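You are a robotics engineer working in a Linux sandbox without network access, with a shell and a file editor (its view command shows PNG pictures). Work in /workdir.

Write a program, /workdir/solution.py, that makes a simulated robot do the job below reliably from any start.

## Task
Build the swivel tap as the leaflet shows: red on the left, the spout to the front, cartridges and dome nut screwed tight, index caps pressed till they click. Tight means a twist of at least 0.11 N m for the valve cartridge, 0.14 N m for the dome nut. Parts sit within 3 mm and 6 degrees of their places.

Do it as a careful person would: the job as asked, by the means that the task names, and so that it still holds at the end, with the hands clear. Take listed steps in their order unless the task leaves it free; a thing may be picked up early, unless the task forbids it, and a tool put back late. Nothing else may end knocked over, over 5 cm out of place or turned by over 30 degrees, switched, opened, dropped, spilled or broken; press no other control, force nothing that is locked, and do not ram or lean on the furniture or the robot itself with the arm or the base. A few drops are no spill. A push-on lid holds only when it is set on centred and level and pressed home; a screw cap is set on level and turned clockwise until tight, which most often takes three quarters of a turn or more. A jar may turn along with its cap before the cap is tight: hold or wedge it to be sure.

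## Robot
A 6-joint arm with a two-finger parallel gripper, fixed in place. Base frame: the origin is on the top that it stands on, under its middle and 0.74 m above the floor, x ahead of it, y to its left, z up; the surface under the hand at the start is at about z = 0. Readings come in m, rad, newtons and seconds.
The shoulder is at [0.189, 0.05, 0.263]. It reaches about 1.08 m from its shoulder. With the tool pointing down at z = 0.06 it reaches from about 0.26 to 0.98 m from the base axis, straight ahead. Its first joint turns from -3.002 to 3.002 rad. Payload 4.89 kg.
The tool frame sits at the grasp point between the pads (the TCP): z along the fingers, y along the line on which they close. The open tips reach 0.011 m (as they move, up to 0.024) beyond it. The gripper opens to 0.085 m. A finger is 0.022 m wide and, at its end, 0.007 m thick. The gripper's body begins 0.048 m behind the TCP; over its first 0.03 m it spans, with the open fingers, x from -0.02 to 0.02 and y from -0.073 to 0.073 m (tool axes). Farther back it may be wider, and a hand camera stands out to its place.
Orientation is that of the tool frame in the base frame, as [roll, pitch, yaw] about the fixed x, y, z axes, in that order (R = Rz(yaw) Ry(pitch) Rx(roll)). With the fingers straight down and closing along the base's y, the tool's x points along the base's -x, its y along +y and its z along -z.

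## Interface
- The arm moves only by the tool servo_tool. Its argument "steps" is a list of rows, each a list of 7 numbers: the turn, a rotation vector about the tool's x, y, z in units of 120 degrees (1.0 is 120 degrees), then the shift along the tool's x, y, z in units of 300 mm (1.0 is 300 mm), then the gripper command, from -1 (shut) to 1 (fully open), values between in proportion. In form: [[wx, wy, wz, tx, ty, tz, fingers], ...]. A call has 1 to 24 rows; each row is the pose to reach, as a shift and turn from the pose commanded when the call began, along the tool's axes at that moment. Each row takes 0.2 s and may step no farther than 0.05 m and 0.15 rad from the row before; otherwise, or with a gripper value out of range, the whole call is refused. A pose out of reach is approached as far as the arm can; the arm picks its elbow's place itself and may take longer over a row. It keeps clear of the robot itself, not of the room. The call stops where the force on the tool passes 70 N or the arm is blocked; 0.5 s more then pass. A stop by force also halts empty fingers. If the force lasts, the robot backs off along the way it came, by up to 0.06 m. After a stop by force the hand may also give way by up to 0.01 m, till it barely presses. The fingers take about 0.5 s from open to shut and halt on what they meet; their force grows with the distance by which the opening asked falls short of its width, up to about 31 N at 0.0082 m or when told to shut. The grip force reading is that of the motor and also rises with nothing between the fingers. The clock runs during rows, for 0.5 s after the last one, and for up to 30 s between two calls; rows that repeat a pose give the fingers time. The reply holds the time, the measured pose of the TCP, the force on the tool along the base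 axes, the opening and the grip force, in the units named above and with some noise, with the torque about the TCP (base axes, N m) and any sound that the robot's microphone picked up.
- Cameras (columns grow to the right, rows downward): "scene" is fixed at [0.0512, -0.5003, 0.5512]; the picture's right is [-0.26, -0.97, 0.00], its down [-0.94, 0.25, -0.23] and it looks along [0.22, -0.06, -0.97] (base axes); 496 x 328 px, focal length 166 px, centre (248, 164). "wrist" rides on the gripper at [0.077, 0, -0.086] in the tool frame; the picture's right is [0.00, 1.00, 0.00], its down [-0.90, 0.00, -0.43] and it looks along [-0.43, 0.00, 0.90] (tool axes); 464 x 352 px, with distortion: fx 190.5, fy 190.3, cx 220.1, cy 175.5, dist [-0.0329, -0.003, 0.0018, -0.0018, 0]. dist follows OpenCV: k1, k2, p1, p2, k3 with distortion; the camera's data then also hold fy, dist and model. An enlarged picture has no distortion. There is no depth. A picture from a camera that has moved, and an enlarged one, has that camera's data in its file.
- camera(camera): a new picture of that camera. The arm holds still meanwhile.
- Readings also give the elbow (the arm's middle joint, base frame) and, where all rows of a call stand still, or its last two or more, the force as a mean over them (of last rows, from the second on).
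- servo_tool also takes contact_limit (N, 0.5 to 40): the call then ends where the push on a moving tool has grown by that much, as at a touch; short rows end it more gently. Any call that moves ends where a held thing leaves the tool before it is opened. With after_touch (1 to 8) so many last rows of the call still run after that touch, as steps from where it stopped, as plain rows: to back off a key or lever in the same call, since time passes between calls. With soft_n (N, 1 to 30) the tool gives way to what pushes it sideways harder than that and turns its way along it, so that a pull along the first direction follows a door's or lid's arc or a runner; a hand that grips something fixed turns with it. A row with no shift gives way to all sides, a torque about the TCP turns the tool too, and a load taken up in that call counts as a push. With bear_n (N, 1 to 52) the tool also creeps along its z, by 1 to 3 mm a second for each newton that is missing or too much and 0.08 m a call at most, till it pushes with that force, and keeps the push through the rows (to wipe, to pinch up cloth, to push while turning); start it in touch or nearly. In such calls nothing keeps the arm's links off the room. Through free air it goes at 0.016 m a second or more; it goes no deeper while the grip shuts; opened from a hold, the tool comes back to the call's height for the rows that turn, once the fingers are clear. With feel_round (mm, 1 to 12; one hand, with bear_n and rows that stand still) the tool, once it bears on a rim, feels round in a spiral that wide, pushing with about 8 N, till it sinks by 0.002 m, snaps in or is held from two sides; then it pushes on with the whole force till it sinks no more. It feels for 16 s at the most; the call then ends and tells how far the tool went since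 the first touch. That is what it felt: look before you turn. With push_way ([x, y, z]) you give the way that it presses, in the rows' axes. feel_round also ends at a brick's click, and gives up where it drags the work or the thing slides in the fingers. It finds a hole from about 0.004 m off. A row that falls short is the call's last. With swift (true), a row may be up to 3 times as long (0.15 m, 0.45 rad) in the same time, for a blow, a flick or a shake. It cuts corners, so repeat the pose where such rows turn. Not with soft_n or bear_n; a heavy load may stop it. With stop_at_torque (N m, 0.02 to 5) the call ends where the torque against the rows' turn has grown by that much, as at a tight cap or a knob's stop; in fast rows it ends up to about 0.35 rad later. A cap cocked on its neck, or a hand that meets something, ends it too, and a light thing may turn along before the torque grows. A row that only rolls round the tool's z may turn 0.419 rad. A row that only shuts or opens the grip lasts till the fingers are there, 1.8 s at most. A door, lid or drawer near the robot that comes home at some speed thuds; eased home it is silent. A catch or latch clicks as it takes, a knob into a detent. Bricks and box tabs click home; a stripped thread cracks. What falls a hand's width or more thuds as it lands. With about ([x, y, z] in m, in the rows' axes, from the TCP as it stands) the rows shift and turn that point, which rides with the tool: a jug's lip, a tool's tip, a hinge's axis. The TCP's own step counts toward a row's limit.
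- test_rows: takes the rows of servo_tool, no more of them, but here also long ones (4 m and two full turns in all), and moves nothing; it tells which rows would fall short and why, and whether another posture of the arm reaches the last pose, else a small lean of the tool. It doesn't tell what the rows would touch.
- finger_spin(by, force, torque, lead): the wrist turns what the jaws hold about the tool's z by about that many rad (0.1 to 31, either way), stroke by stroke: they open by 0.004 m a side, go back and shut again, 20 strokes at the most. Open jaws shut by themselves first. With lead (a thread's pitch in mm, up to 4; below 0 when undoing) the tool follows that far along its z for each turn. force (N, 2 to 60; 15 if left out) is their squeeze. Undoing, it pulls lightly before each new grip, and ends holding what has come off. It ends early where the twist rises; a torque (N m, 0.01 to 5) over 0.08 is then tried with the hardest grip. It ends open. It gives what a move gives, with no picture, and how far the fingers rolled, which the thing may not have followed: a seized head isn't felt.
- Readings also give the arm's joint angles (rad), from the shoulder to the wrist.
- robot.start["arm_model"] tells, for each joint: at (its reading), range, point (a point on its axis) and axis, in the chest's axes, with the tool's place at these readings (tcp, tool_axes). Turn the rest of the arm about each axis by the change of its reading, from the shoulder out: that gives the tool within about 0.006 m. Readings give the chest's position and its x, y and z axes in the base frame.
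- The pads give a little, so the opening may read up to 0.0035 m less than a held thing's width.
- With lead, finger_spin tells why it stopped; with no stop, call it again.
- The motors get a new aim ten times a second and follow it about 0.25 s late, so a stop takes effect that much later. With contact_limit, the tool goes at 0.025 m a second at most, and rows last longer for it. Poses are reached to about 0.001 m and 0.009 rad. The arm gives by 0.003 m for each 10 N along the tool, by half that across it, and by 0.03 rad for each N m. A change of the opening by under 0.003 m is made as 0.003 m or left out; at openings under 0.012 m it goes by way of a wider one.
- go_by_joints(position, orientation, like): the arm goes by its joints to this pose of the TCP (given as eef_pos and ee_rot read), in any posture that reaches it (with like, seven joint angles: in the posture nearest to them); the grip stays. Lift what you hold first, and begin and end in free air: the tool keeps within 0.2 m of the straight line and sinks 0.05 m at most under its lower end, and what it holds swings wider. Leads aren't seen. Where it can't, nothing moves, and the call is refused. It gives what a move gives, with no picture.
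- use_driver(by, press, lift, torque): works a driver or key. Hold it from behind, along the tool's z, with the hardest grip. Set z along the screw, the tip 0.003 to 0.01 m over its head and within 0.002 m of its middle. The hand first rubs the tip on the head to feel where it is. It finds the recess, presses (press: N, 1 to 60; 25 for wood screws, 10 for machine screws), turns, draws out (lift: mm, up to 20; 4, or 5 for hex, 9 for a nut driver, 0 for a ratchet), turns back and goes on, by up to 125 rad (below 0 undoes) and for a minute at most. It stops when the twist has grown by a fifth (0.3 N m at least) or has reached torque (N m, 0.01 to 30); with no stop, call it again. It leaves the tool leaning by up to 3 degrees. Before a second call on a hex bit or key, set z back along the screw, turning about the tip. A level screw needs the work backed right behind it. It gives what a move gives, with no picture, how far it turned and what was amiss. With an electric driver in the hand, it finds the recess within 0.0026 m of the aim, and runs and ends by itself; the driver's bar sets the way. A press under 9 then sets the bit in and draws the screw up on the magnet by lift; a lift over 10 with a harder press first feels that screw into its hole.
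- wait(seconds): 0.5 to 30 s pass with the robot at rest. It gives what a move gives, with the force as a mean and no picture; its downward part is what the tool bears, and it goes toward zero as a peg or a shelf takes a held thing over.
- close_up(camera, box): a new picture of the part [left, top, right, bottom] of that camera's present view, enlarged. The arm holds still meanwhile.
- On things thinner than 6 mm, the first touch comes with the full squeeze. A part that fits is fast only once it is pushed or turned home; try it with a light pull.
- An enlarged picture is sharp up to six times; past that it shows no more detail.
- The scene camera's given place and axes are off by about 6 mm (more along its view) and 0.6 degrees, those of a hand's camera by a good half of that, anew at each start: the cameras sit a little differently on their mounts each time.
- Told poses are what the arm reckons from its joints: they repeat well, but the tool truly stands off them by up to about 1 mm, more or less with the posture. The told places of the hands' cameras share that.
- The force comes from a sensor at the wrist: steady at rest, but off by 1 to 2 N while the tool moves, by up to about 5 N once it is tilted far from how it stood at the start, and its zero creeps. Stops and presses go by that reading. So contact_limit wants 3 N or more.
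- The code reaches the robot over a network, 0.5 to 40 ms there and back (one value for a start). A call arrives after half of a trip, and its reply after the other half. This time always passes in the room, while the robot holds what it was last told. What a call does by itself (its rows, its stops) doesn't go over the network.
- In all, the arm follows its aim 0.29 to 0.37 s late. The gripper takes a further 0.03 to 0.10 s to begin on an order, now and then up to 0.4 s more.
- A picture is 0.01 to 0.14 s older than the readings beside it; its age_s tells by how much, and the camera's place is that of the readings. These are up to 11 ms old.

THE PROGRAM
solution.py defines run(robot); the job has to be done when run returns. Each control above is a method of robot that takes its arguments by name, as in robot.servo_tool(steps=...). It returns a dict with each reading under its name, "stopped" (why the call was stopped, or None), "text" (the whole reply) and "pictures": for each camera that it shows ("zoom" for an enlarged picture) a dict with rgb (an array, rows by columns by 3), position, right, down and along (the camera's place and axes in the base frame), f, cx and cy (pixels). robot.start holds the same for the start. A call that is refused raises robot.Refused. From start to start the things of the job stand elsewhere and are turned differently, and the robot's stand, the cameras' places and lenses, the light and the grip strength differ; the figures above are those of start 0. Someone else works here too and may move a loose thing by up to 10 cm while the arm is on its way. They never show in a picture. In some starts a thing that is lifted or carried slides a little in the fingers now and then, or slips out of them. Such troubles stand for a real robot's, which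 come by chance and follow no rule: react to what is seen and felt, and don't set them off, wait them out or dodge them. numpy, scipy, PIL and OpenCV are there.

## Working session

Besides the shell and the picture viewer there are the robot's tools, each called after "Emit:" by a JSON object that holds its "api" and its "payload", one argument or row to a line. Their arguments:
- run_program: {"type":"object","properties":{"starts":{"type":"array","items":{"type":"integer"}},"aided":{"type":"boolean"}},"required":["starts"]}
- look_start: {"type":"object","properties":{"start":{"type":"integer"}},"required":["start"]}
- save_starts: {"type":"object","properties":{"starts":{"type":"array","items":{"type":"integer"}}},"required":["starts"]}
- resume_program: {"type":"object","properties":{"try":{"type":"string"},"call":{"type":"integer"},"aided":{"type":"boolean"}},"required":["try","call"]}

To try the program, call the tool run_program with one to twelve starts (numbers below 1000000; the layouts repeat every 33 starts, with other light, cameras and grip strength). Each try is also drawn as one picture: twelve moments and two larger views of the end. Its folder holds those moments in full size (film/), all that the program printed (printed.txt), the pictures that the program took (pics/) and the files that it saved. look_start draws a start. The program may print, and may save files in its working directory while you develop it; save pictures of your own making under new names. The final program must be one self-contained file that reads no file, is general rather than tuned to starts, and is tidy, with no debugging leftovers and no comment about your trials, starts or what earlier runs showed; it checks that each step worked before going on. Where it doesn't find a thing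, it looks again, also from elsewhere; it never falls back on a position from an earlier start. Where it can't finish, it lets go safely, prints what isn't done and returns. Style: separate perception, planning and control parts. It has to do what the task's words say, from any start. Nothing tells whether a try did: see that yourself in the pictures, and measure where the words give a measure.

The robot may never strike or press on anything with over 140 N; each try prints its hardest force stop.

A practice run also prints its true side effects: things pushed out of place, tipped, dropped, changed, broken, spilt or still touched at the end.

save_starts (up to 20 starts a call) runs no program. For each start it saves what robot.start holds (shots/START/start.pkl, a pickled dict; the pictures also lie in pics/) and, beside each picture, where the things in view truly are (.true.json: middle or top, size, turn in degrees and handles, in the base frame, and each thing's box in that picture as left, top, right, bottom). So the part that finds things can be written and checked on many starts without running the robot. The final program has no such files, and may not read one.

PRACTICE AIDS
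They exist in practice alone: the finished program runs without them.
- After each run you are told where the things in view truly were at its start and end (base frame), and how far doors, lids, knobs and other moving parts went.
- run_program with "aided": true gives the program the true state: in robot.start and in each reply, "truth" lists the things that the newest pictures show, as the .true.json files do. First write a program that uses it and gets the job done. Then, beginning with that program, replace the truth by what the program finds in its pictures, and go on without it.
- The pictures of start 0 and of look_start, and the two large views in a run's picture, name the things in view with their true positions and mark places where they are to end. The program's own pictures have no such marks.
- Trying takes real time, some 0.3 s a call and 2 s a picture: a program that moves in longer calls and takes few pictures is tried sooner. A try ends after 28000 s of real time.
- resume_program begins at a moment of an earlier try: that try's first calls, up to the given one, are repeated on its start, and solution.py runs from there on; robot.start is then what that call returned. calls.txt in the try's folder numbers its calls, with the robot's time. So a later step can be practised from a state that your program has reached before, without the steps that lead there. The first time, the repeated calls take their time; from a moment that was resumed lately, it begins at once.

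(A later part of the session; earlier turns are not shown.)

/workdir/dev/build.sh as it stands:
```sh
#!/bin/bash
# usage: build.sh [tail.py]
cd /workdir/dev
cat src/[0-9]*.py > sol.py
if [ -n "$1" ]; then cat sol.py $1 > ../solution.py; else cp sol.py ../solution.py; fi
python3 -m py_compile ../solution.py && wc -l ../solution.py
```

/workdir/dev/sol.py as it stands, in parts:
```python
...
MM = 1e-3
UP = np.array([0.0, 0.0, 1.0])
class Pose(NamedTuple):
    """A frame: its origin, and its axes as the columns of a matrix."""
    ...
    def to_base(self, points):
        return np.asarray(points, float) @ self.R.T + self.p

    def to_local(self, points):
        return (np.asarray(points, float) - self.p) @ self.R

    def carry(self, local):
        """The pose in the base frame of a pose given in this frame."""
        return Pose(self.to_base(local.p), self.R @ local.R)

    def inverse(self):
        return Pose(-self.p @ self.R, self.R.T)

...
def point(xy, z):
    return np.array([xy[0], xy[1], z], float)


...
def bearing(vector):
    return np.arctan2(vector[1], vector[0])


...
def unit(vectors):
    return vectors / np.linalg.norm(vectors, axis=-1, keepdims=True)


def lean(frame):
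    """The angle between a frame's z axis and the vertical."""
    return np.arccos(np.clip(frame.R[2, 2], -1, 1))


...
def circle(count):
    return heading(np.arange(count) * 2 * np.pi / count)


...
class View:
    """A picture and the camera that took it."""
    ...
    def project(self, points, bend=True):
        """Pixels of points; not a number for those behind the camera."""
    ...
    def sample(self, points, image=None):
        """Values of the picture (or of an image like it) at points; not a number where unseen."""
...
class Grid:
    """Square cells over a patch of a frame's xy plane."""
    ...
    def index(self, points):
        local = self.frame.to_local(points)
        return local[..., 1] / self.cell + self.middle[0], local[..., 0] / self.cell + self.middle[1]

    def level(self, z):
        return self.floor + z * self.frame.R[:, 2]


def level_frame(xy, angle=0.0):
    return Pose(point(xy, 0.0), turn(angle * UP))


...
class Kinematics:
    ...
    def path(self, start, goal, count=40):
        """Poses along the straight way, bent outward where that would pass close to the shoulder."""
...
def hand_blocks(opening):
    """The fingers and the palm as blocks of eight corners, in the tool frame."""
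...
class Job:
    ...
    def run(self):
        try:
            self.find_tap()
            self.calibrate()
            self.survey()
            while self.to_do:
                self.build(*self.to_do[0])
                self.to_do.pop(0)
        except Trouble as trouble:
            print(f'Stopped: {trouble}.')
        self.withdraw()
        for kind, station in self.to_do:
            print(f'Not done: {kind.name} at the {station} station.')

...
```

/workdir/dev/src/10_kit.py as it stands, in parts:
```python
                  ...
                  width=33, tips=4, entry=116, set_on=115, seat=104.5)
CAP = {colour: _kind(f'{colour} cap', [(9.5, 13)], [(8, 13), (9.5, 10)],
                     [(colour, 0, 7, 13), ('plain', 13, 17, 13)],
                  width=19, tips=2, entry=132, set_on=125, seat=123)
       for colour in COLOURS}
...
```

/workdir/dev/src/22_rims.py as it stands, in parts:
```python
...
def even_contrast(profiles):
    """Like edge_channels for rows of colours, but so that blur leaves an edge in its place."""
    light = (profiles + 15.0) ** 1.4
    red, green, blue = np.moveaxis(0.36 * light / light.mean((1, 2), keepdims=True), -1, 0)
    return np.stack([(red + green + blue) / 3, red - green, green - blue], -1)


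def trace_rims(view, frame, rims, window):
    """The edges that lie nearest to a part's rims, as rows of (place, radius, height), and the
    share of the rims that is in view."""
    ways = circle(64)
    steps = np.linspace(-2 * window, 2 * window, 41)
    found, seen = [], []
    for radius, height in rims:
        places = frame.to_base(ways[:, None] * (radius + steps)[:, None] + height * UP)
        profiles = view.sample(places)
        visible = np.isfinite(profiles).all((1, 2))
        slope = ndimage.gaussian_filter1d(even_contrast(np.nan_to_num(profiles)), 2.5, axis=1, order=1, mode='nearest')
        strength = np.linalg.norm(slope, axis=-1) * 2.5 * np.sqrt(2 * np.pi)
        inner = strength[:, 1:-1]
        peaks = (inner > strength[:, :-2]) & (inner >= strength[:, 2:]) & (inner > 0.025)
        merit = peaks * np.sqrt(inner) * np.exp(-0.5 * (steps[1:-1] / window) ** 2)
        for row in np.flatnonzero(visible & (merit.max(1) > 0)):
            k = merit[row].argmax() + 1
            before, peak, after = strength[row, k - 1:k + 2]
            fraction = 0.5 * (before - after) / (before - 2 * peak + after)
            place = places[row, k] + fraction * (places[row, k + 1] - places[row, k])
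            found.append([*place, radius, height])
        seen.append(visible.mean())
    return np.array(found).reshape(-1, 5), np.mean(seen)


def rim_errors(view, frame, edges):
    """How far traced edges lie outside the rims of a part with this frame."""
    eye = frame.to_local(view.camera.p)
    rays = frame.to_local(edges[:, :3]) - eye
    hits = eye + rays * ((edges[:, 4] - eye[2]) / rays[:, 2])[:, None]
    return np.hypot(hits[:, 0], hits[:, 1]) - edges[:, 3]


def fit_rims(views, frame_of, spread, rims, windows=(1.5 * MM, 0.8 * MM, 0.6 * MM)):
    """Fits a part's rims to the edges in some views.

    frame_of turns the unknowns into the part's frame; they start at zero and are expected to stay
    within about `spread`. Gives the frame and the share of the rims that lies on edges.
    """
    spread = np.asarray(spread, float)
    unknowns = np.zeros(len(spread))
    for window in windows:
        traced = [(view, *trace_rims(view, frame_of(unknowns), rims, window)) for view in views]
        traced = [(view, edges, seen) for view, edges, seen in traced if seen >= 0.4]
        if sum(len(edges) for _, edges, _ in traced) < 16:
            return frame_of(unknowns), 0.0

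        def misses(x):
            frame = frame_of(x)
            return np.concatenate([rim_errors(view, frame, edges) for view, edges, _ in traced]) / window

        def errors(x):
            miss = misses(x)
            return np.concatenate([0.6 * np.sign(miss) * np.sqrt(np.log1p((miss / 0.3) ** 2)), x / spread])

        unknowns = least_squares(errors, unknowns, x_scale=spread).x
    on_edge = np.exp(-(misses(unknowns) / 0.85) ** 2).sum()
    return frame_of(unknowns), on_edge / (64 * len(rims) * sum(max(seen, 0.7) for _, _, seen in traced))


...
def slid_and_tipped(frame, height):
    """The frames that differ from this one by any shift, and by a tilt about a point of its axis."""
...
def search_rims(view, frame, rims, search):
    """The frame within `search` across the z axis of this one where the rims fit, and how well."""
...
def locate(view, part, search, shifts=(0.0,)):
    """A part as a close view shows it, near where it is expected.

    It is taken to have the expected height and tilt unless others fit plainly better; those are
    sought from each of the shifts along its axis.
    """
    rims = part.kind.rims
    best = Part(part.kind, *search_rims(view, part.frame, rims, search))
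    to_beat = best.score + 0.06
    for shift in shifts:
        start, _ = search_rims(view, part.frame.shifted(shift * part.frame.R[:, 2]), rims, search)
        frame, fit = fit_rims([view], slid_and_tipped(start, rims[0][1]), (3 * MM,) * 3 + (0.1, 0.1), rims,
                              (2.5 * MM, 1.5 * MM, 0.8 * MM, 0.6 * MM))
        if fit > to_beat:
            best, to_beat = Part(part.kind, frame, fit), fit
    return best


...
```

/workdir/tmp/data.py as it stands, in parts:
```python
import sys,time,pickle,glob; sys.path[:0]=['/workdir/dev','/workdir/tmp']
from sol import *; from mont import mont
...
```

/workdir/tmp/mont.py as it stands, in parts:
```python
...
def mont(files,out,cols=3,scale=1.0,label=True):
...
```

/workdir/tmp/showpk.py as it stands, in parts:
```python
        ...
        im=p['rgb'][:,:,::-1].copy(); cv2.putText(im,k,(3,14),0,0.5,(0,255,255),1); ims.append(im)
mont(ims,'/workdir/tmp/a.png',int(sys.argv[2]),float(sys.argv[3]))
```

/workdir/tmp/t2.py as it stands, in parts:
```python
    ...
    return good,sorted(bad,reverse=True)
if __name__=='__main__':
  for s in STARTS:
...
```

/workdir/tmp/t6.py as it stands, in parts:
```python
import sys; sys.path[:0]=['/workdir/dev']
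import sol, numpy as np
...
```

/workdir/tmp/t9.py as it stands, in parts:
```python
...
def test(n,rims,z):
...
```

```bash
cd /workdir/tmp && cat > rp.py <<'E'
import sys,time,pickle,glob; sys.path[:0]=['/workdir/dev','/workdir/tmp']
from sol import *; from mont import mont
def u8(rgb): return np.clip(np.nan_to_num(rgb),0,255).astype(np.uint8)[:,:,::-1].copy()
def load(run):
    D=pickle.load(open(f'/workdir/runs/{run}/d.pkl','rb')); mount=Pose(*D['mount']); V={}
    for p in D['pics']:
        p['rgb']=cv2.imdecode(p['rgb'],1)
        v=View(p,mount,None if 'line_up' in p['tag'] or p['tag']=='find_tap' else hand_blocks(p['w'])); v.tag=p['tag']; v.truth=p['truth']; v.zoomed='dist' not in p; v.w=p['w']; V[p['n']]=v
    return Pose(*D['body']),V
def draw(v,parts=(),label=''):
    im=u8(v.rgb)
    for q in parts:
        for r,h in q.kind.rims:
            for x,y in v.project(q.frame.to_base(circle(24)*r+h*UP)): cv2.circle(im,(int(x),int(y)),1,(0,255,0),-1)
    cv2.putText(im,label,(3,16),0,0.55,(0,255,255),1); return im
if __name__=='__main__':   # cols scale run:n,n,n ...
    ims=[]
    for a in sys.argv[3:]:
        run,ns=a.split(':'); b,V=load(run)
        ims+=[draw(V[int(n)],(),f'{run} #{n}') for n in ns.split(',')]
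    mont(ims,'/workdir/tmp/a.png',int(sys.argv[1]),float(sys.argv[2]))
E
python3 rp.py 4 0.69 018_start5:390,426,405,444,206,213,161,124
```

```text
(no output)
```

View /workdir/tmp/a.png

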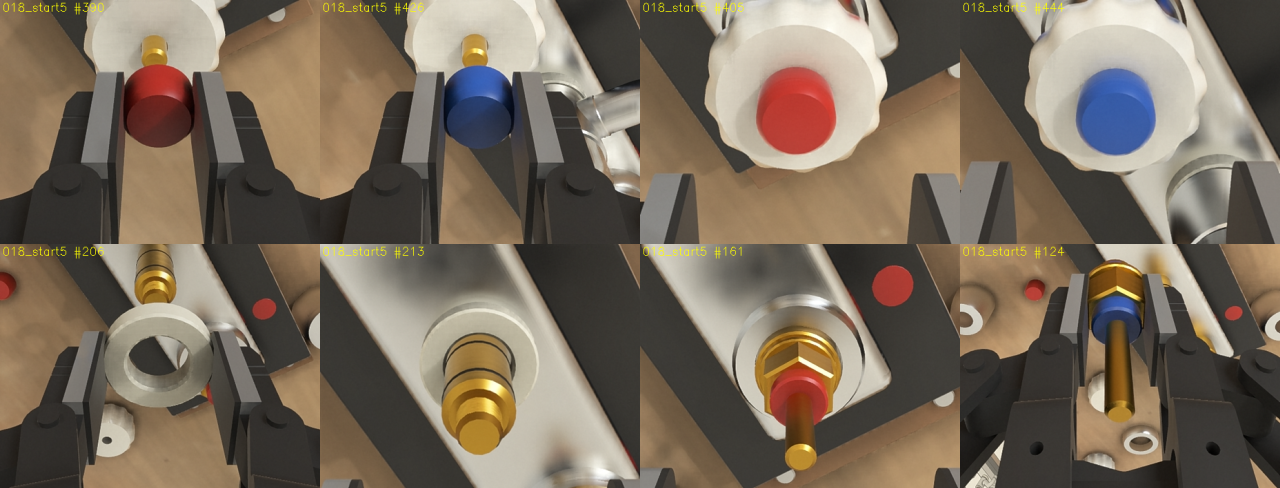

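```bash
cd /workdir/dev/src && python3 - <<'E'
s=open('22_rims.py').read()
a=s.index('def trace_rims'); b=s.index('def rim_errors')
s=s[:a]+'''def open_ways(eye, rims, radius, height):
    """The ways from the axis in which a rim isn't covered by a higher one, as seen from the eye."""
    ways = circle(64)
    for other_radius, other_height in rims:
        if other_height > height:
            places = ways * radius + height * UP
            crossings = places + (eye - places) * (other_height - height) / (eye[2] - height)
            ways = ways[np.hypot(crossings[:, 0], crossings[:, 1]) > other_radius + 0.2 * MM]
    return ways


def trace_rims(view, frame, rims, window):
    """The edges that lie nearest to a part's rims, as rows of (place, radius, height); the number
    of places where edges are due; and the share of those that is in view."""
    steps = np.linspace(-2 * window, 2 * window, 41)
    found, seen = [], []
    for radius, height in rims:
        ways = open_ways(frame.to_local(view.camera.p), rims, radius, height)
        if len(ways) == 0:
            continue
        places = frame.to_base(ways[:, None] * (radius + steps)[:, None] + height * UP)
        profiles = view.sample(places)
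        visible = np.isfinite(profiles).all((1, 2))
        slope = ndimage.gaussian_filter1d(even_contrast(np.nan_to_num(profiles)), 2.5, axis=1, order=1, mode='nearest')
        strength = np.linalg.norm(slope, axis=-1) * 2.5 * np.sqrt(2 * np.pi)
        inner = strength[:, 1:-1]
        peaks = (inner > strength[:, :-2]) & (inner >= strength[:, 2:]) & (inner > 0.025)
        merit = peaks * np.sqrt(inner) * np.exp(-0.5 * (steps[1:-1] / window) ** 2)
        for row in np.flatnonzero(visible & (merit.max(1) > 0)):
            k = merit[row].argmax() + 1
            before, peak, after = strength[row, k - 1:k + 2]
            fraction = 0.5 * (before - after) / (before - 2 * peak + after)
            place = places[row, k] + fraction * (places[row, k + 1] - places[row, k])
            found.append([*place, radius, height])
        seen.extend(visible)
    return np.array(found).reshape(-1, 5), len(seen), np.mean(seen)


'''+s[b:]
s=s.replace('''        traced = [(view, edges, seen) for view, edges, seen in traced if seen >= 0.4]''','''        traced = [(view, edges, due * max(seen, 0.7)) for view, edges, due, seen in traced if seen >= 0.4]''')
s=s.replace('''on_edge / (64 * len(rims) * sum(max(seen, 0.7) for _, _, seen in traced))''','''on_edge / sum(due for _, _, due in traced)''')
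open('22_rims.py','w').write(s)
s=open('10_kit.py').read()
s=s.replace("[(8, 13), (9.5, 10)]","[(8, 13), (9.5, 10), (9.5, 0)]")
open('10_kit.py','w').write(s)
E
cd /workdir && dev/build.sh trace.py && cd tmp && cat >> t9.py <<'E'
E
sed -i '/^for r in(\[(17,37)/d; s/^for r in(\[(8,13)\].*/for r in([(8,13),(9.5,10)],[(8,13),(9.5,10),(9.5,0)],[(8,13),(9.5,10),(9.3,0)],[(8,13),(9.5,10.5),(9.5,0)],[(8,13),(9.5,0)]): test("index cap",r,0)/; /^for n,k in/d' t9.py && python3 t9.py && cat > t10.py <<'E'
from rp import *
b,V=load('018_start5')
for n,p in((390,[217.4,626.3,151.5]),(426,[217.5,474.1,151.9]),(428,[217,472,151.5]),(405,[217.6,626.5,123]),(444,[217.5,474.5,123])):
    k=CAP['red']; f0,s0=search_rims(V[n],Pose(np.array(p)*MM,np.eye(3)),k.rims,0.006)
    f,s=fit_rims([V[n]],slid_and_tipped(f0,0.013),(3*MM,)*3+(0.1,0.1),k.rims,(2.5*MM,1.5*MM,0.8*MM,0.6*MM))
    print(n,np.round(f0.p*1e3,1),round(s0,2),np.round(f.p*1e3,1),round(np.degrees(lean(f)),1),round(s,2))
E
python3 t10.py
```

```text
1777 ../solution.py
index cap [ 8.  13.   9.5 10. ] 
     mean [ 0.82  0.83  0.6  -0.72  1.55  0.3 ] sd [0.06 0.06 0.76 1.31 0.67 0.49]
index cap [ 8.  13.   9.5 10.   9.5  0. ] 
     mean [ 0.83  0.85 -0.43  1.31  1.35  0.19] sd [0.04 0.05 0.7  0.24 0.25 0.51]
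index cap [ 8.  13.   9.5 10.   9.3  0. ] 
     mean [0.85 0.85 0.21 0.31 0.48 0.27] sd [0.04 0.05 0.78 0.25 0.29 0.5 ]
index cap [ 8.  13.   9.5 10.5  9.5  0. ] 
     mean [ 0.82  0.84 -1.19  1.23  1.27  0.24] sd [0.06 0.06 0.53 0.23 0.23 0.51]
index cap [ 8.  13.   9.5  0. ] 
     mean [0.83 0.86 1.36 1.48 1.53 0.11] sd [0.05 0.04 1.8  0.31 0.35 0.49]
390 [217.  626.  151.5] 0.74 [217.7 627.4 149.6] 1.2 0.83
426 [217.3 474.1 151.9] 0.74 [217.9 475.6 150. ] 1.5 0.85
428 [216.9 472.8 151.5] 0.73 [217.1 473.4 149.6] 2.8 0.85
405 [218.  626.6 123. ] 0.72 [218.  626.6 123.4] 1.4 0.75
444 [218.1 474.7 123. ] 0.75 [218.  474.6 123.7] 1.3 0.76
```

```bash
cd /workdir/tmp && cat > t10.py <<'E'
from rp import *
b,V=load('018_start5'); ims=[]
for n,p in((390,[217.4,626.3,151.5]),(426,[217.5,474.1,151.9]),(405,[217.6,626.5,123])):
    k=CAP['red']; v=V[n]; f0,s0=search_rims(v,Pose(np.array(p)*MM,np.eye(3)),k.rims,0.006)
    g=Grid(level_frame(f0.p+0.004*unit(point(v.camera.p-f0.p,0)),bearing(v.camera.p-f0.p)),(0.015,0.015),0.00007); z=f0.p[2]+0.013
    im=u8(np.nan_to_num(v.sample(g.level(z)))**0.7*5.5)
    for r,h in k.rims:
        for q in f0.to_base(open_ways(f0.to_local(v.camera.p),k.rims,r,h)[::2]*r+h*UP):
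            ray=q-v.camera.p; a,c=g.index(v.camera.p+ray*(z-v.camera.p[2])/ray[2]); cv2.circle(im,(int(round(c)),int(round(a))),1,(0,255,0),-1)
    ims.append(im)
mont(ims,'a.png',3,1.0)
E
python3 t10.py
```

```text
(no output)
```

View /workdir/tmp/a.png

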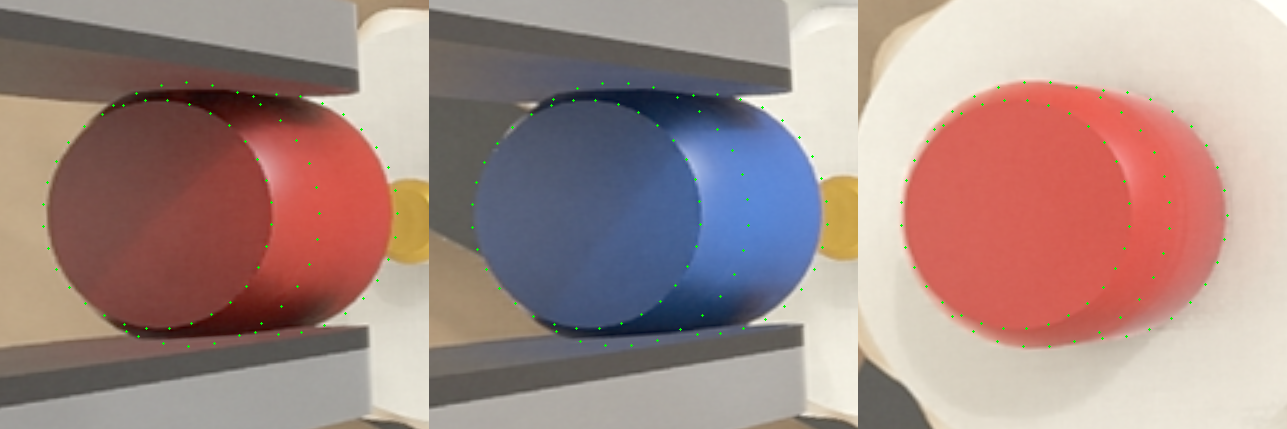

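```bash
cd /workdir/dev/src && python3 - <<'E'
s=open('10_kit.py').read()
s=s.replace("[(8, 13), (9.5, 10), (9.5, 0)]","[(8, 13), (9.4, 10), (9.3, 0)]")
open('10_kit.py','w').write(s)
s=open('22_rims.py').read()
s=s.replace('''    It is taken to have the expected height and tilt unless others fit plainly better; those are
    sought from each of the shifts along its axis.
    """''','''    It is taken to have the expected height and tilt unless plainly different ones fit better;
    those are sought from each of the shifts along its axis. Height shows by size, so it is less
    sure for a small part.
    """''')
s=s.replace("to_beat = best.score + 0.06","to_beat = best.score + 0.04")
s=s.replace('''        if fit > to_beat:''','''        change = part.frame.inverse().carry(frame)
        if fit > to_beat and (abs(change.p[2]) > (5 * MM) ** 2 / rims[0][0] or lean(change) > np.radians(1.5)):''')
open('22_rims.py','w').write(s)
E
cd /workdir && dev/build.sh trace.py
```

```text
1779 ../solution.py
```

Emit:
{"api": "run_program", "payload": {
  "starts": [0,1,2,3,4,6,7,9,10,11],
  "aided": true
}}

```text
start 0: the program ran to its end; ended at 1388 s after 984 calls; force stops 0; side effects: none; picture: runs/019_start0/film.png
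truly, at the start (base frame, m): base ring middle [0.237, -0.647, 0.005], turned 29.0 degrees; valve shroud middle [0.479, -0.86, 0.015], turned -99.0 degrees; fluted handle middle [0.459, -0.671, 0.012], turned -44.0 degrees; base ring middle [0.389, -0.449, 0.005], turned 71.0 degrees; valve shroud middle [0.139, -0.383, 0.015], turned 55.0 degrees; fluted handle middle [0.329, -0.754, 0.012], turned -54.0 degrees; bearing ring middle [0.492, -0.775, 0.005], turned 110.0 degrees; swivel spout middle [-0.006, -0.365, 0.048], turned 149.0 degrees; valve cartridge middle [0.012, -0.481, 0.041], turned 129.0 degrees; index cap middle [0.205, -0.591, 0.006], turned 172.0 degrees; valve cartridge middle [0.046, -0.524, 0.041], turned 129.0 degrees; index cap middle [0.166, -0.617, 0.006], turned 118.0 degrees; dome nut middle [0.136, -0.289, 0.01], turned -78.0 degrees
truly, at the end (base frame, m): base ring middle [0.252, -0.49, 0.063], turned 29.0 degrees; valve shroud middle [0.252, -0.49, 0.083], turned -131.0 degrees; fluted handle middle [0.459, -0.671, 0.012], turned -44.0 degrees; base ring middle [0.359, -0.598, 0.063], turned 71.0 degrees; valve shroud middle [0.359, -0.598, 0.083], turned 69.0 degrees; fluted handle middle [0.329, -0.754, 0.012], turned -54.0 degrees; bearing ring middle [0.305, -0.544, 0.063], turned 111.0 degrees; swivel spout middle [0.093, -0.301, 0.025], turned -179.0 degrees; valve cartridge middle [0.359, -0.597, 0.097], turned 117.0 degrees; index cap middle [0.205, -0.591, 0.006], turned 172.0 degrees; valve cartridge middle [0.252, -0.489, 0.097], turned 117.0 degrees; index cap middle [0.166, -0.617, 0.006], turned 118.0 degrees; dome nut middle [0.136, -0.289, 0.01], turned -78.0 degrees; leaflet middle [0.02, -0.777, 0.133],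 turned 135.0 degrees; peg stand middle [-0.001, -0.465, 0.027], turned 129.0 degrees
spout: no good grip on it was found.
spout: no good grip on it was found.
spout: a guarded move ended early: stopped in row 5: the held thing left the tool; the commanded pose is now the measured one.
spout: a guarded move ended early: stopped in row 5: the held thing left the tool; the commanded pose is now the measured one.
spout: no good grip on it was found.
spout: no good grip on it was found.
Stopped: the spout could not be fitted.
Not done: spout at the middle station.
Not done: handle at the red station.
Not done: handle at the blue station.
Not done: dome nut at the middle station.
Not done: red cap at the red station.
Not done: blue cap at the blue station.
calls 984 t 1387.8 cpu 83

start 1: the program ran to its end; ended at 950 s after 426 calls; force stops 0; side effects: none; picture: runs/019_start1/film.png
truly, at the start (base frame, m): base ring middle [0.366, 0.0, 0.005], turned 94.0 degrees; valve shroud middle [0.683, 0.019, 0.015], turned 44.0 degrees; fluted handle middle [0.651, -0.279, 0.012], turned -154.0 degrees; base ring middle [0.569, -0.311, 0.005], turned 130.0 degrees; valve shroud middle [0.481, -0.319, 0.015], turned -100.0 degrees; fluted handle middle [0.743, -0.289, 0.012], turned 139.0 degrees; bearing ring middle [0.775, 0.023, 0.005], turned -28.0 degrees; swivel spout middle [0.213, -0.238, 0.048], turned -155.0 degrees; valve cartridge middle [0.32, -0.287, 0.041], turned -175.0 degrees; index cap middle [0.55, -0.223, 0.006], turned -136.0 degrees; valve cartridge middle [0.375, -0.282, 0.041], turned -175.0 degrees; index cap middle [0.423, -0.201, 0.006], turned 87.0 degrees; dome nut middle [0.355, -0.129, 0.01], turned -21.0 degrees
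truly, at the end (base frame, m): base ring middle [0.676, -0.117, 0.063], turned 96.0 degrees; valve shroud middle [0.676, -0.117, 0.083], turned 29.0 degrees; fluted handle middle [0.524, -0.118, 0.111], turned -139.0 degrees; base ring middle [0.524, -0.118, 0.063], turned 145.0 degrees; valve shroud middle [0.524, -0.118, 0.083], turned -71.0 degrees; fluted handle middle [0.676, -0.117, 0.111], turned -86.0 degrees; bearing ring middle [0.6, -0.118, 0.063], turned -43.0 degrees; swivel spout middle [0.6, -0.056, 0.096], turned -180.0 degrees; index cap middle [0.676, -0.118, 0.13], turned -121.0 degrees; index cap middle [0.524, -0.118, 0.13], turned 171.0 degrees; dome nut middle [0.6, -0.118, 0.115], turned 2.0 degrees; leaflet middle [0.512, -0.484, 0.133], turned 175.0 degrees
calls 426 t 950.5 cpu 35

start 2: the program ran to its end; ended at 1030 s after 557 calls; force stops 0; side effects: pressed on wall east with the arm or base; picture: runs/019_start2/film.png
truly, at the start (base frame, m): base ring middle [0.804, -0.089, 0.005], turned -31.0 degrees; valve shroud middle [0.473, -0.027, 0.015], turned -41.0 degrees; fluted handle middle [0.54, -0.24, 0.012], turned 10.0 degrees; base ring middle [0.564, 0.08, 0.005], turned -180.0 degrees; valve shroud middle [0.6, -0.019, 0.015], turned -146.0 degrees; fluted handle middle [0.322, -0.029, 0.012], turned -15.0 degrees; bearing ring middle [0.349, -0.177, 0.004], turned -84.0 degrees; swivel spout middle [0.944, -0.021, 0.047], turned 5.0 degrees; valve cartridge middle [0.862, 0.062, 0.041], turned -16.0 degrees; index cap middle [0.658, 0.022, 0.006], turned -6.0 degrees; valve cartridge middle [0.809, 0.077, 0.041], turned -16.0 degrees; index cap middle [0.695, -0.057, 0.006], turned -73.0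 degrees; dome nut middle [0.885, -0.19, 0.01], turned -145.0 degrees
truly, at the end (base frame, m): base ring middle [0.524, -0.132, 0.063], turned 74.0 degrees; valve shroud middle [0.473, -0.027, 0.015], turned -41.0 degrees; fluted handle middle [0.54, -0.24, 0.012], turned 10.0 degrees; base ring middle [0.675, -0.132, 0.063], turned 165.0 degrees; valve shroud middle [0.6, -0.019, 0.015], turned -146.0 degrees; fluted handle middle [0.322, -0.029, 0.012], turned -15.0 degrees; bearing ring middle [0.6, -0.132, 0.062], turned -54.0 degrees; swivel spout middle [0.944, -0.021, 0.047], turned 5.0 degrees; valve cartridge middle [0.523, -0.132, 0.097], turned -1.0 degrees; index cap middle [0.658, 0.022, 0.006], turned -6.0 degrees; valve cartridge middle [0.675, -0.132, 0.097], turned -60.0 degrees; index cap middle [0.695, -0.057, 0.006], turned -73.0 degrees; dome nut middle [0.885, -0.19, 0.01], turned -145.0 degrees
base ring: the fingers did not close on the base ring as they should.
bearing ring: it does not sit in its place.
bearing ring: it is nowhere to be seen.
bearing ring: it is nowhere to be seen.
bearing ring: it is nowhere to be seen.
bearing ring: it is nowhere to be seen.
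bearing ring: it is nowhere to be seen.
Stopped: the bearing ring could not be fitted.
Not done: bearing ring at the middle station.
Not done: shroud at the red station.
Not done: shroud at the blue station.
Not done: spout at the middle station.
Not done: handle at the red station.
Not done: handle at the blue station.
Not done: dome nut at the middle station.
Not done: red cap at the red station.
Not done: blue cap at the blue station.
calls 557 t 1029.6 cpu 211

start 3: the program ran to its end; ended at 711 s after 400 calls; force stops 0; side effects: pressed on wall east with the arm or base; picture: runs/019_start3/film.png
truly, at the start (base frame, m): base ring middle [0.784, -0.261, 0.005], turned -61.0 degrees; valve shroud middle [0.365, -0.062, 0.015], turned -89.0 degrees; fluted handle middle [0.431, -0.346, 0.012], turned 59.0 degrees; base ring middle [0.604, -0.277, 0.005], turned -70.0 degrees; valve shroud middle [0.666, 0.044, 0.015], turned 166.0 degrees; fluted handle middle [0.537, -0.002, 0.012], turned 0.0 degrees; bearing ring middle [0.303, -0.225, 0.004], turned 38.0 degrees; swivel spout middle [1.014, -0.079, 0.047], turned 3.0 degrees; valve cartridge middle [0.935, 0.008, 0.041], turned -18.0 degrees; valve cartridge middle [0.882, 0.024, 0.041], turned -18.0 degrees; dome nut middle [0.789, -0.092, 0.01], turned 24.0 degrees
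truly, at the end (base frame, m): base ring middle [0.784, -0.261, 0.005], turned -61.0 degrees; valve shroud middle [0.365, -0.062, 0.015], turned -89.0 degrees; fluted handle middle [0.431, -0.346, 0.012], turned 59.0 degrees; base ring middle [0.604, -0.277, 0.005], turned -70.0 degrees; valve shroud middle [0.666, 0.044, 0.015], turned 166.0 degrees; fluted handle middle [0.537, -0.002, 0.012], turned 0.0 degrees; bearing ring middle [0.303, -0.225, 0.004], turned 38.0 degrees; swivel spout middle [1.014, -0.079, 0.047], turned 3.0 degrees; valve cartridge middle [0.573, -0.118, 0.069], turned -86.0 degrees; index cap middle [0.696, -0.037, 0.006], turned 4.0 degrees; valve cartridge middle [0.882, 0.024, 0.041], turned -18.0 degrees; index cap middle [0.805, -0.041, 0.006], turned -150.0 degrees; dome nut middle [0.789, -0.092, 0.01], turned 24.0 degrees
red cartridge: it does not get tight.
red cartridge: it is nowhere to be seen.
red cartridge: it is nowhere to be seen.
red cartridge: it is nowhere to be seen.
red cartridge: it is nowhere to be seen.
red cartridge: it is nowhere to be seen.
Stopped: the red cartridge could not be fitted.
Not done: red cartridge at the red station.
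Not done: blue cartridge at the blue station.
Not done: base ring at the red station.
Not done: base ring at the blue station.
Not done: bearing ring at the middle station.
Not done: shroud at the red station.
Not done: shroud at the blue station.
Not done: spout at the middle station.
Not done: handle at the red station.
Not done: handle at the blue station.
Not done: dome nut at the middle station.
Not done: red cap at the red station.
Not done: blue cap at the blue station.
calls 400 t 711.2 cpu 263

start 4: the program ran to its end; ended at 1022 s after 491 calls; force stops 0; side effects: none; picture: runs/019_start4/film.png
truly, at the start (base frame, m): base ring middle [0.621, -0.313, 0.005], turned -133.0 degrees; valve shroud middle [0.819, -0.267, 0.015], turned -158.0 degrees; fluted handle middle [0.842, -0.354, 0.012], turned -7.0 degrees; base ring middle [0.568, -0.433, 0.005], turned -39.0 degrees; valve shroud middle [0.569, -0.115, 0.015], turned -80.0 degrees; fluted handle middle [0.845, -0.169, 0.012], turned 0.0 degrees; bearing ring middle [0.937, -0.211, 0.005], turned -106.0 degrees; swivel spout middle [0.205, -0.287, 0.048], turned -174.0 degrees; valve cartridge middle [0.289, -0.369, 0.041], turned 165.0 degrees; index cap middle [0.526, -0.294, 0.006], turned -34.0 degrees; valve cartridge middle [0.342, -0.383, 0.041], turned 165.0 degrees; index cap middle [0.481, -0.359, 0.006], turned -150.0 degrees; dome nut middle [0.3, -0.194, 0.01], turned 137.0 degrees
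truly, at the end (base frame, m): base ring middle [0.525, -0.218, 0.063], turned 91.0 degrees; valve shroud middle [0.677, -0.218, 0.083], turned -159.0 degrees; fluted handle middle [0.676, -0.217, 0.111], turned 128.0 degrees; base ring middle [0.677, -0.218, 0.063], turned 8.0 degrees; valve shroud middle [0.525, -0.218, 0.083], turned -51.0 degrees; fluted handle middle [0.525, -0.218, 0.111], turned -135.0 degrees; bearing ring middle [0.6, -0.218, 0.063], turned -108.0 degrees; swivel spout middle [0.6, -0.156, 0.096], turned -180.0 degrees; index cap middle [0.676, -0.218, 0.13], turned -50.0 degrees; index cap middle [0.524, -0.218, 0.13], turned -134.0 degrees; dome nut middle [0.6, -0.218, 0.115], turned -157.0 degrees; leaflet middle [0.623, -0.603, 0.133], turned -179.0 degrees
dome nut: a guarded move ended early: stopped in row 5: the held thing left the tool; the commanded pose is now the measured one.
calls 491 t 1021.9 cpu 40

start 6: the program ran to its end; ended at 986 s after 467 calls; force stops 0; side effects: none; picture: runs/019_start6/film.png
truly, at the start (base frame, m): base ring middle [0.455, 0.268, 0.005], turned -31.0 degrees; valve shroud middle [0.639, 0.164, 0.015], turned -127.0 degrees; fluted handle middle [0.45, 0.369, 0.012], turned 53.0 degrees; base ring middle [0.795, 0.317, 0.005], turned -8.0 degrees; valve shroud middle [0.394, 0.089, 0.015], turned 53.0 degrees; fluted handle middle [0.56, 0.381, 0.012], turned -39.0 degrees; bearing ring middle [0.841, 0.48, 0.005], turned 165.0 degrees; swivel spout middle [0.354, -0.085, 0.048], turned -109.0 degrees; valve cartridge middle [0.464, -0.044, 0.041], turned -130.0 degrees; index cap middle [0.591, 0.086, 0.006], turned -160.0 degrees; valve cartridge middle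 [0.499, -0.002, 0.041], turned -130.0 degrees; index cap middle [0.652, 0.077, 0.006], turned -120.0 degrees; dome nut middle [0.385, 0.012, 0.01], turned -113.0 degrees; peg stand middle [0.451, -0.059, 0.027], turned -130.0 degrees; masking tape roll middle [0.451, -0.409, 0.012], turned -135.0 degrees
truly, at the end (base frame, m): base ring middle [0.489, 0.18, 0.063], turned 15.0 degrees; valve shroud middle [0.489, 0.181, 0.083], turned -129.0 degrees; fluted handle middle [0.596, 0.288, 0.111], turned 37.0 degrees; base ring middle [0.597, 0.289, 0.063], turned 23.0 degrees; valve shroud middle [0.596, 0.288, 0.083], turned 67.0 degrees; fluted handle middle [0.49, 0.181, 0.111], turned 6.0 degrees; bearing ring middle [0.544, 0.234, 0.063], turned -74.0 degrees; swivel spout middle [0.5, 0.279, 0.096], turned -136.0 degrees; index cap middle [0.597, 0.288, 0.13], turned -130.0 degrees; index cap middle [0.489, 0.181, 0.13], turned -113.0 degrees; dome nut middle [0.543, 0.235, 0.115], turned -56.0 degrees; leaflet middle [0.854, 0.066, 0.133], turned -131.0 degrees; peg stand middle [0.451, -0.06, 0.027], turned -130.0 degrees
calls 467 t 986.2 cpu 39

start 7: the program ran to its end; ended at 955 s after 507 calls; force stops 0; side effects: none; picture: runs/019_start7/film.png
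truly, at the start (base frame, m): base ring middle [0.608, -0.051, 0.005], turned -52.0 degrees; valve shroud middle [0.482, -0.374, 0.015], turned -101.0 degrees; fluted handle middle [0.682, 0.031, 0.012], turned 69.0 degrees; base ring middle [0.728, -0.298, 0.005], turned -115.0 degrees; valve shroud middle [0.45, 0.04, 0.015], turned -27.0 degrees; fluted handle middle [0.915, -0.234, 0.012], turned -62.0 degrees; bearing ring middle [0.824, -0.028, 0.005], turned 88.0 degrees; swivel spout middle [0.196, -0.265, 0.048], turned -164.0 degrees; valve cartridge middle [0.293, -0.331, 0.041], turned 175.0 degrees; index cap middle [0.569, -0.301, 0.006], turned -117.0 degrees; valve cartridge middle [0.348, -0.335, 0.041], turned 175.0 degrees; index cap middle [0.602, -0.252, 0.006], turned -141.0 degrees; dome nut middle [0.388, -0.149, 0.01], turned -111.0 degrees
truly, at the end (base frame, m): base ring middle [0.524, -0.168, 0.063], turned -39.0 degrees; valve shroud middle [0.482, -0.374, 0.015], turned -101.0 degrees; fluted handle middle [0.682, 0.031, 0.012], turned 69.0 degrees; base ring middle [0.676, -0.168, 0.063], turned -101.0 degrees; valve shroud middle [0.45, 0.04, 0.015], turned -27.0 degrees; fluted handle middle [0.915, -0.234, 0.012], turned -62.0 degrees; bearing ring middle [0.601, -0.168, 0.063], turned 58.0 degrees; swivel spout middle [0.196, -0.265, 0.048], turned -164.0 degrees; valve cartridge middle [0.676, -0.168, 0.097], turned 177.0 degrees; index cap middle [0.569, -0.301, 0.006], turned -117.0 degrees; valve cartridge middle [0.524, -0.168, 0.097], turned -137.0 degrees; index cap middle [0.602, -0.252, 0.006], turned -141.0 degrees; dome nut middle [0.388, -0.149, 0.01], turned -111.0 degrees; leaflet middle [0.467, -0.522,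 0.133], turned -178.0 degrees
bearing ring: it does not sit in its place.
bearing ring: it is nowhere to be seen.
bearing ring: it is nowhere to be seen.
bearing ring: it is nowhere to be seen.
bearing ring: it is nowhere to be seen.
bearing ring: it is nowhere to be seen.
Stopped: the bearing ring could not be fitted.
Not done: bearing ring at the middle station.
Not done: shroud at the red station.
Not done: shroud at the blue station.
Not done: spout at the middle station.
Not done: handle at the red station.
Not done: handle at the blue station.
Not done: dome nut at the middle station.
Not done: red cap at the red station.
Not done: blue cap at the blue station.
calls 507 t 955.1 cpu 205

start 9: the program ran to its end; ended at 937 s after 407 calls; force stops 0; side effects: none; picture: runs/019_start9/film.png
truly, at the start (base frame, m): base ring middle [0.379, 0.052, 0.005], turned -89.0 degrees; valve shroud middle [0.719, -0.254, 0.015], turned 105.0 degrees; fluted handle middle [0.909, -0.139, 0.012], turned 105.0 degrees; base ring middle [0.721, 0.05, 0.005], turned 51.0 degrees; valve shroud middle [0.608, -0.165, 0.015], turned -65.0 degrees; fluted handle middle [0.565, -0.272, 0.012], turned 170.0 degrees; bearing ring middle [0.646, -0.262, 0.005], turned 33.0 degrees; swivel spout middle [0.23, -0.192, 0.048], turned -157.0 degrees; valve cartridge middle [0.334, -0.244, 0.041], turned -177.0 degrees; index cap middle [0.514, -0.185, 0.006], turned 56.0 degrees; valve cartridge middle [0.389, -0.242, 0.041], turned -177.0 degrees; index cap middle [0.496, -0.234, 0.006], turned 152.0 degrees; dome nut middle [0.38, -0.048, 0.01], turned 166.0 degrees; leaflet middle [0.614, -0.431, 0.133], turned -178.0 degrees; peg stand middle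 [0.314, -0.245, 0.027], turned -177.0 degrees
truly, at the end (base frame, m): base ring middle [0.676, -0.068, 0.063], turned -103.0 degrees; valve shroud middle [0.676, -0.068, 0.083], turned 134.0 degrees; fluted handle middle [0.677, -0.068, 0.111], turned -120.0 degrees; base ring middle [0.525, -0.068, 0.063], turned 66.0 degrees; valve shroud middle [0.524, -0.067, 0.083], turned -169.0 degrees; fluted handle middle [0.524, -0.068, 0.111], turned -175.0 degrees; bearing ring middle [0.6, -0.068, 0.063], turned 48.0 degrees; swivel spout middle [0.6, -0.006, 0.096], turned -180.0 degrees; index cap middle [0.676, -0.068, 0.13], turned 97.0 degrees; index cap middle [0.524, -0.068, 0.13], turned 167.0 degrees; dome nut middle [0.6, -0.068, 0.115], turned -172.0 degrees; leaflet middle [0.614, -0.431, 0.133], turned -178.0 degrees
calls 407 t 936.8 cpu 36

start 10: the program ran to its end; ended at 1 s after 6 calls; force stops 0; side effects: none; picture: runs/019_start10/film.png
truly, at the start (base frame, m): base ring middle [0.293, -0.952, 0.005], turned -110.0 degrees; valve shroud middle [0.016, -0.353, 0.015], turned -139.0 degrees; fluted handle middle [0.275, -0.273, 0.012], turned 15.0 degrees; base ring middle [0.406, -0.508, 0.005], turned -98.0 degrees; valve shroud middle [0.094, -0.525, 0.015], turned -122.0 degrees; fluted handle middle [0.196, -0.147, 0.012], turned 169.0 degrees; bearing ring middle [0.397, -0.353, 0.005], turned 74.0 degrees; swivel spout middle [0.353, -0.805, 0.048], turned -75.0 degrees; valve cartridge middle [0.421, -0.709, 0.041], turned -96.0 degrees; valve cartridge middle [0.426, -0.654, 0.041], turned -96.0 degrees; dome nut middle [0.254, -0.621, 0.01], turned -46.0 degrees
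truly, at the end (base frame, m): base ring middle [0.293, -0.952, 0.005], turned -110.0 degrees; valve shroud middle [0.016, -0.353, 0.015], turned -139.0 degrees; fluted handle middle [0.275, -0.273, 0.012], turned 15.0 degrees; base ring middle [0.406, -0.508, 0.005], turned -98.0 degrees; valve shroud middle [0.094, -0.525, 0.015], turned -122.0 degrees; fluted handle middle [0.196, -0.147, 0.012], turned 169.0 degrees; bearing ring middle [0.397, -0.353, 0.005], turned 74.0 degrees; swivel spout middle [0.353, -0.805, 0.048], turned -75.0 degrees; valve cartridge middle [0.421, -0.709, 0.041], turned -96.0 degrees; valve cartridge middle [0.426, -0.654, 0.041], turned -96.0 degrees; dome nut middle [0.254, -0.621, 0.01], turned -46.0 degrees
Stopped: the arm finds no way: it found no way there; nothing moved.
While withdrawing: there is no way to get there.
Not done: red cartridge at the red station.
Not done: blue cartridge at the blue station.
Not done: base ring at the red station.
Not done: base ring at the blue station.
Not done: bearing ring at the middle station.
Not done: shroud at the red station.
Not done: shroud at the blue station.
Not done: spout at the middle station.
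Not done: handle at the red station.
Not done: handle at the blue station.
Not done: dome nut at the middle station.
Not done: red cap at the red station.
Not done: blue cap at the blue station.
calls 5 t 1.1 cpu 1

start 11: the program ran to its end; ended at 945 s after 414 calls; force stops 0; side effects: none; picture: runs/019_start11/film.png
truly, at the start (base frame, m): base ring middle [0.634, -0.078, 0.005], turned 92.0 degrees; valve shroud middle [0.49, -0.342, 0.015], turned -151.0 degrees; fluted handle middle [0.62, 0.021, 0.012], turned -107.0 degrees; base ring middle [0.838, -0.316, 0.005], turned -146.0 degrees; valve shroud middle [0.406, -0.21, 0.015], turned 17.0 degrees; fluted handle middle [0.896, -0.1, 0.012], turned -3.0 degrees; bearing ring middle [0.877, -0.241, 0.005], turned 82.0 degrees; swivel spout middle [0.208, -0.312, 0.048], turned -147.0 degrees; valve cartridge middle [0.32, -0.346, 0.041], turned -167.0 degrees; index cap middle [0.562, -0.32, 0.006], turned 156.0 degrees; valve cartridge middle [0.374, -0.334, 0.041], turned -167.0 degrees; index cap middle [0.618, -0.246, 0.006], turned -107.0 degrees; dome nut middle [0.374, -0.136, 0.01], turned -177.0 degrees; leaflet middle [0.565, -0.538, 0.133], turned -180.0 degrees; peg stand middle [0.301, -0.351, 0.027], turned -167.0 degrees
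truly, at the end (base frame, m): base ring middle [0.525, -0.168, 0.063], turned 152.0 degrees; valve shroud middle [0.525, -0.168, 0.083], turned -121.0 degrees; fluted handle middle [0.524, -0.168, 0.111], turned -167.0 degrees; base ring middle [0.677, -0.168, 0.063], turned -146.0 degrees; valve shroud middle [0.676, -0.168, 0.083], turned 32.0 degrees; fluted handle middle [0.676, -0.168, 0.111], turned 102.0 degrees; bearing ring middle [0.601, -0.168, 0.063], turned 67.0 degrees; swivel spout middle [0.599, -0.106, 0.096], turned -179.0 degrees; index cap middle [0.676, -0.168, 0.13], turned 171.0 degrees; index cap middle [0.524, -0.168, 0.13], turned 132.0 degrees; dome nut middle [0.6, -0.168, 0.115], turned -155.0 degrees; leaflet middle [0.565, -0.538, 0.133], turned -180.0 degrees
calls 414 t 945.5 cpu 36
```

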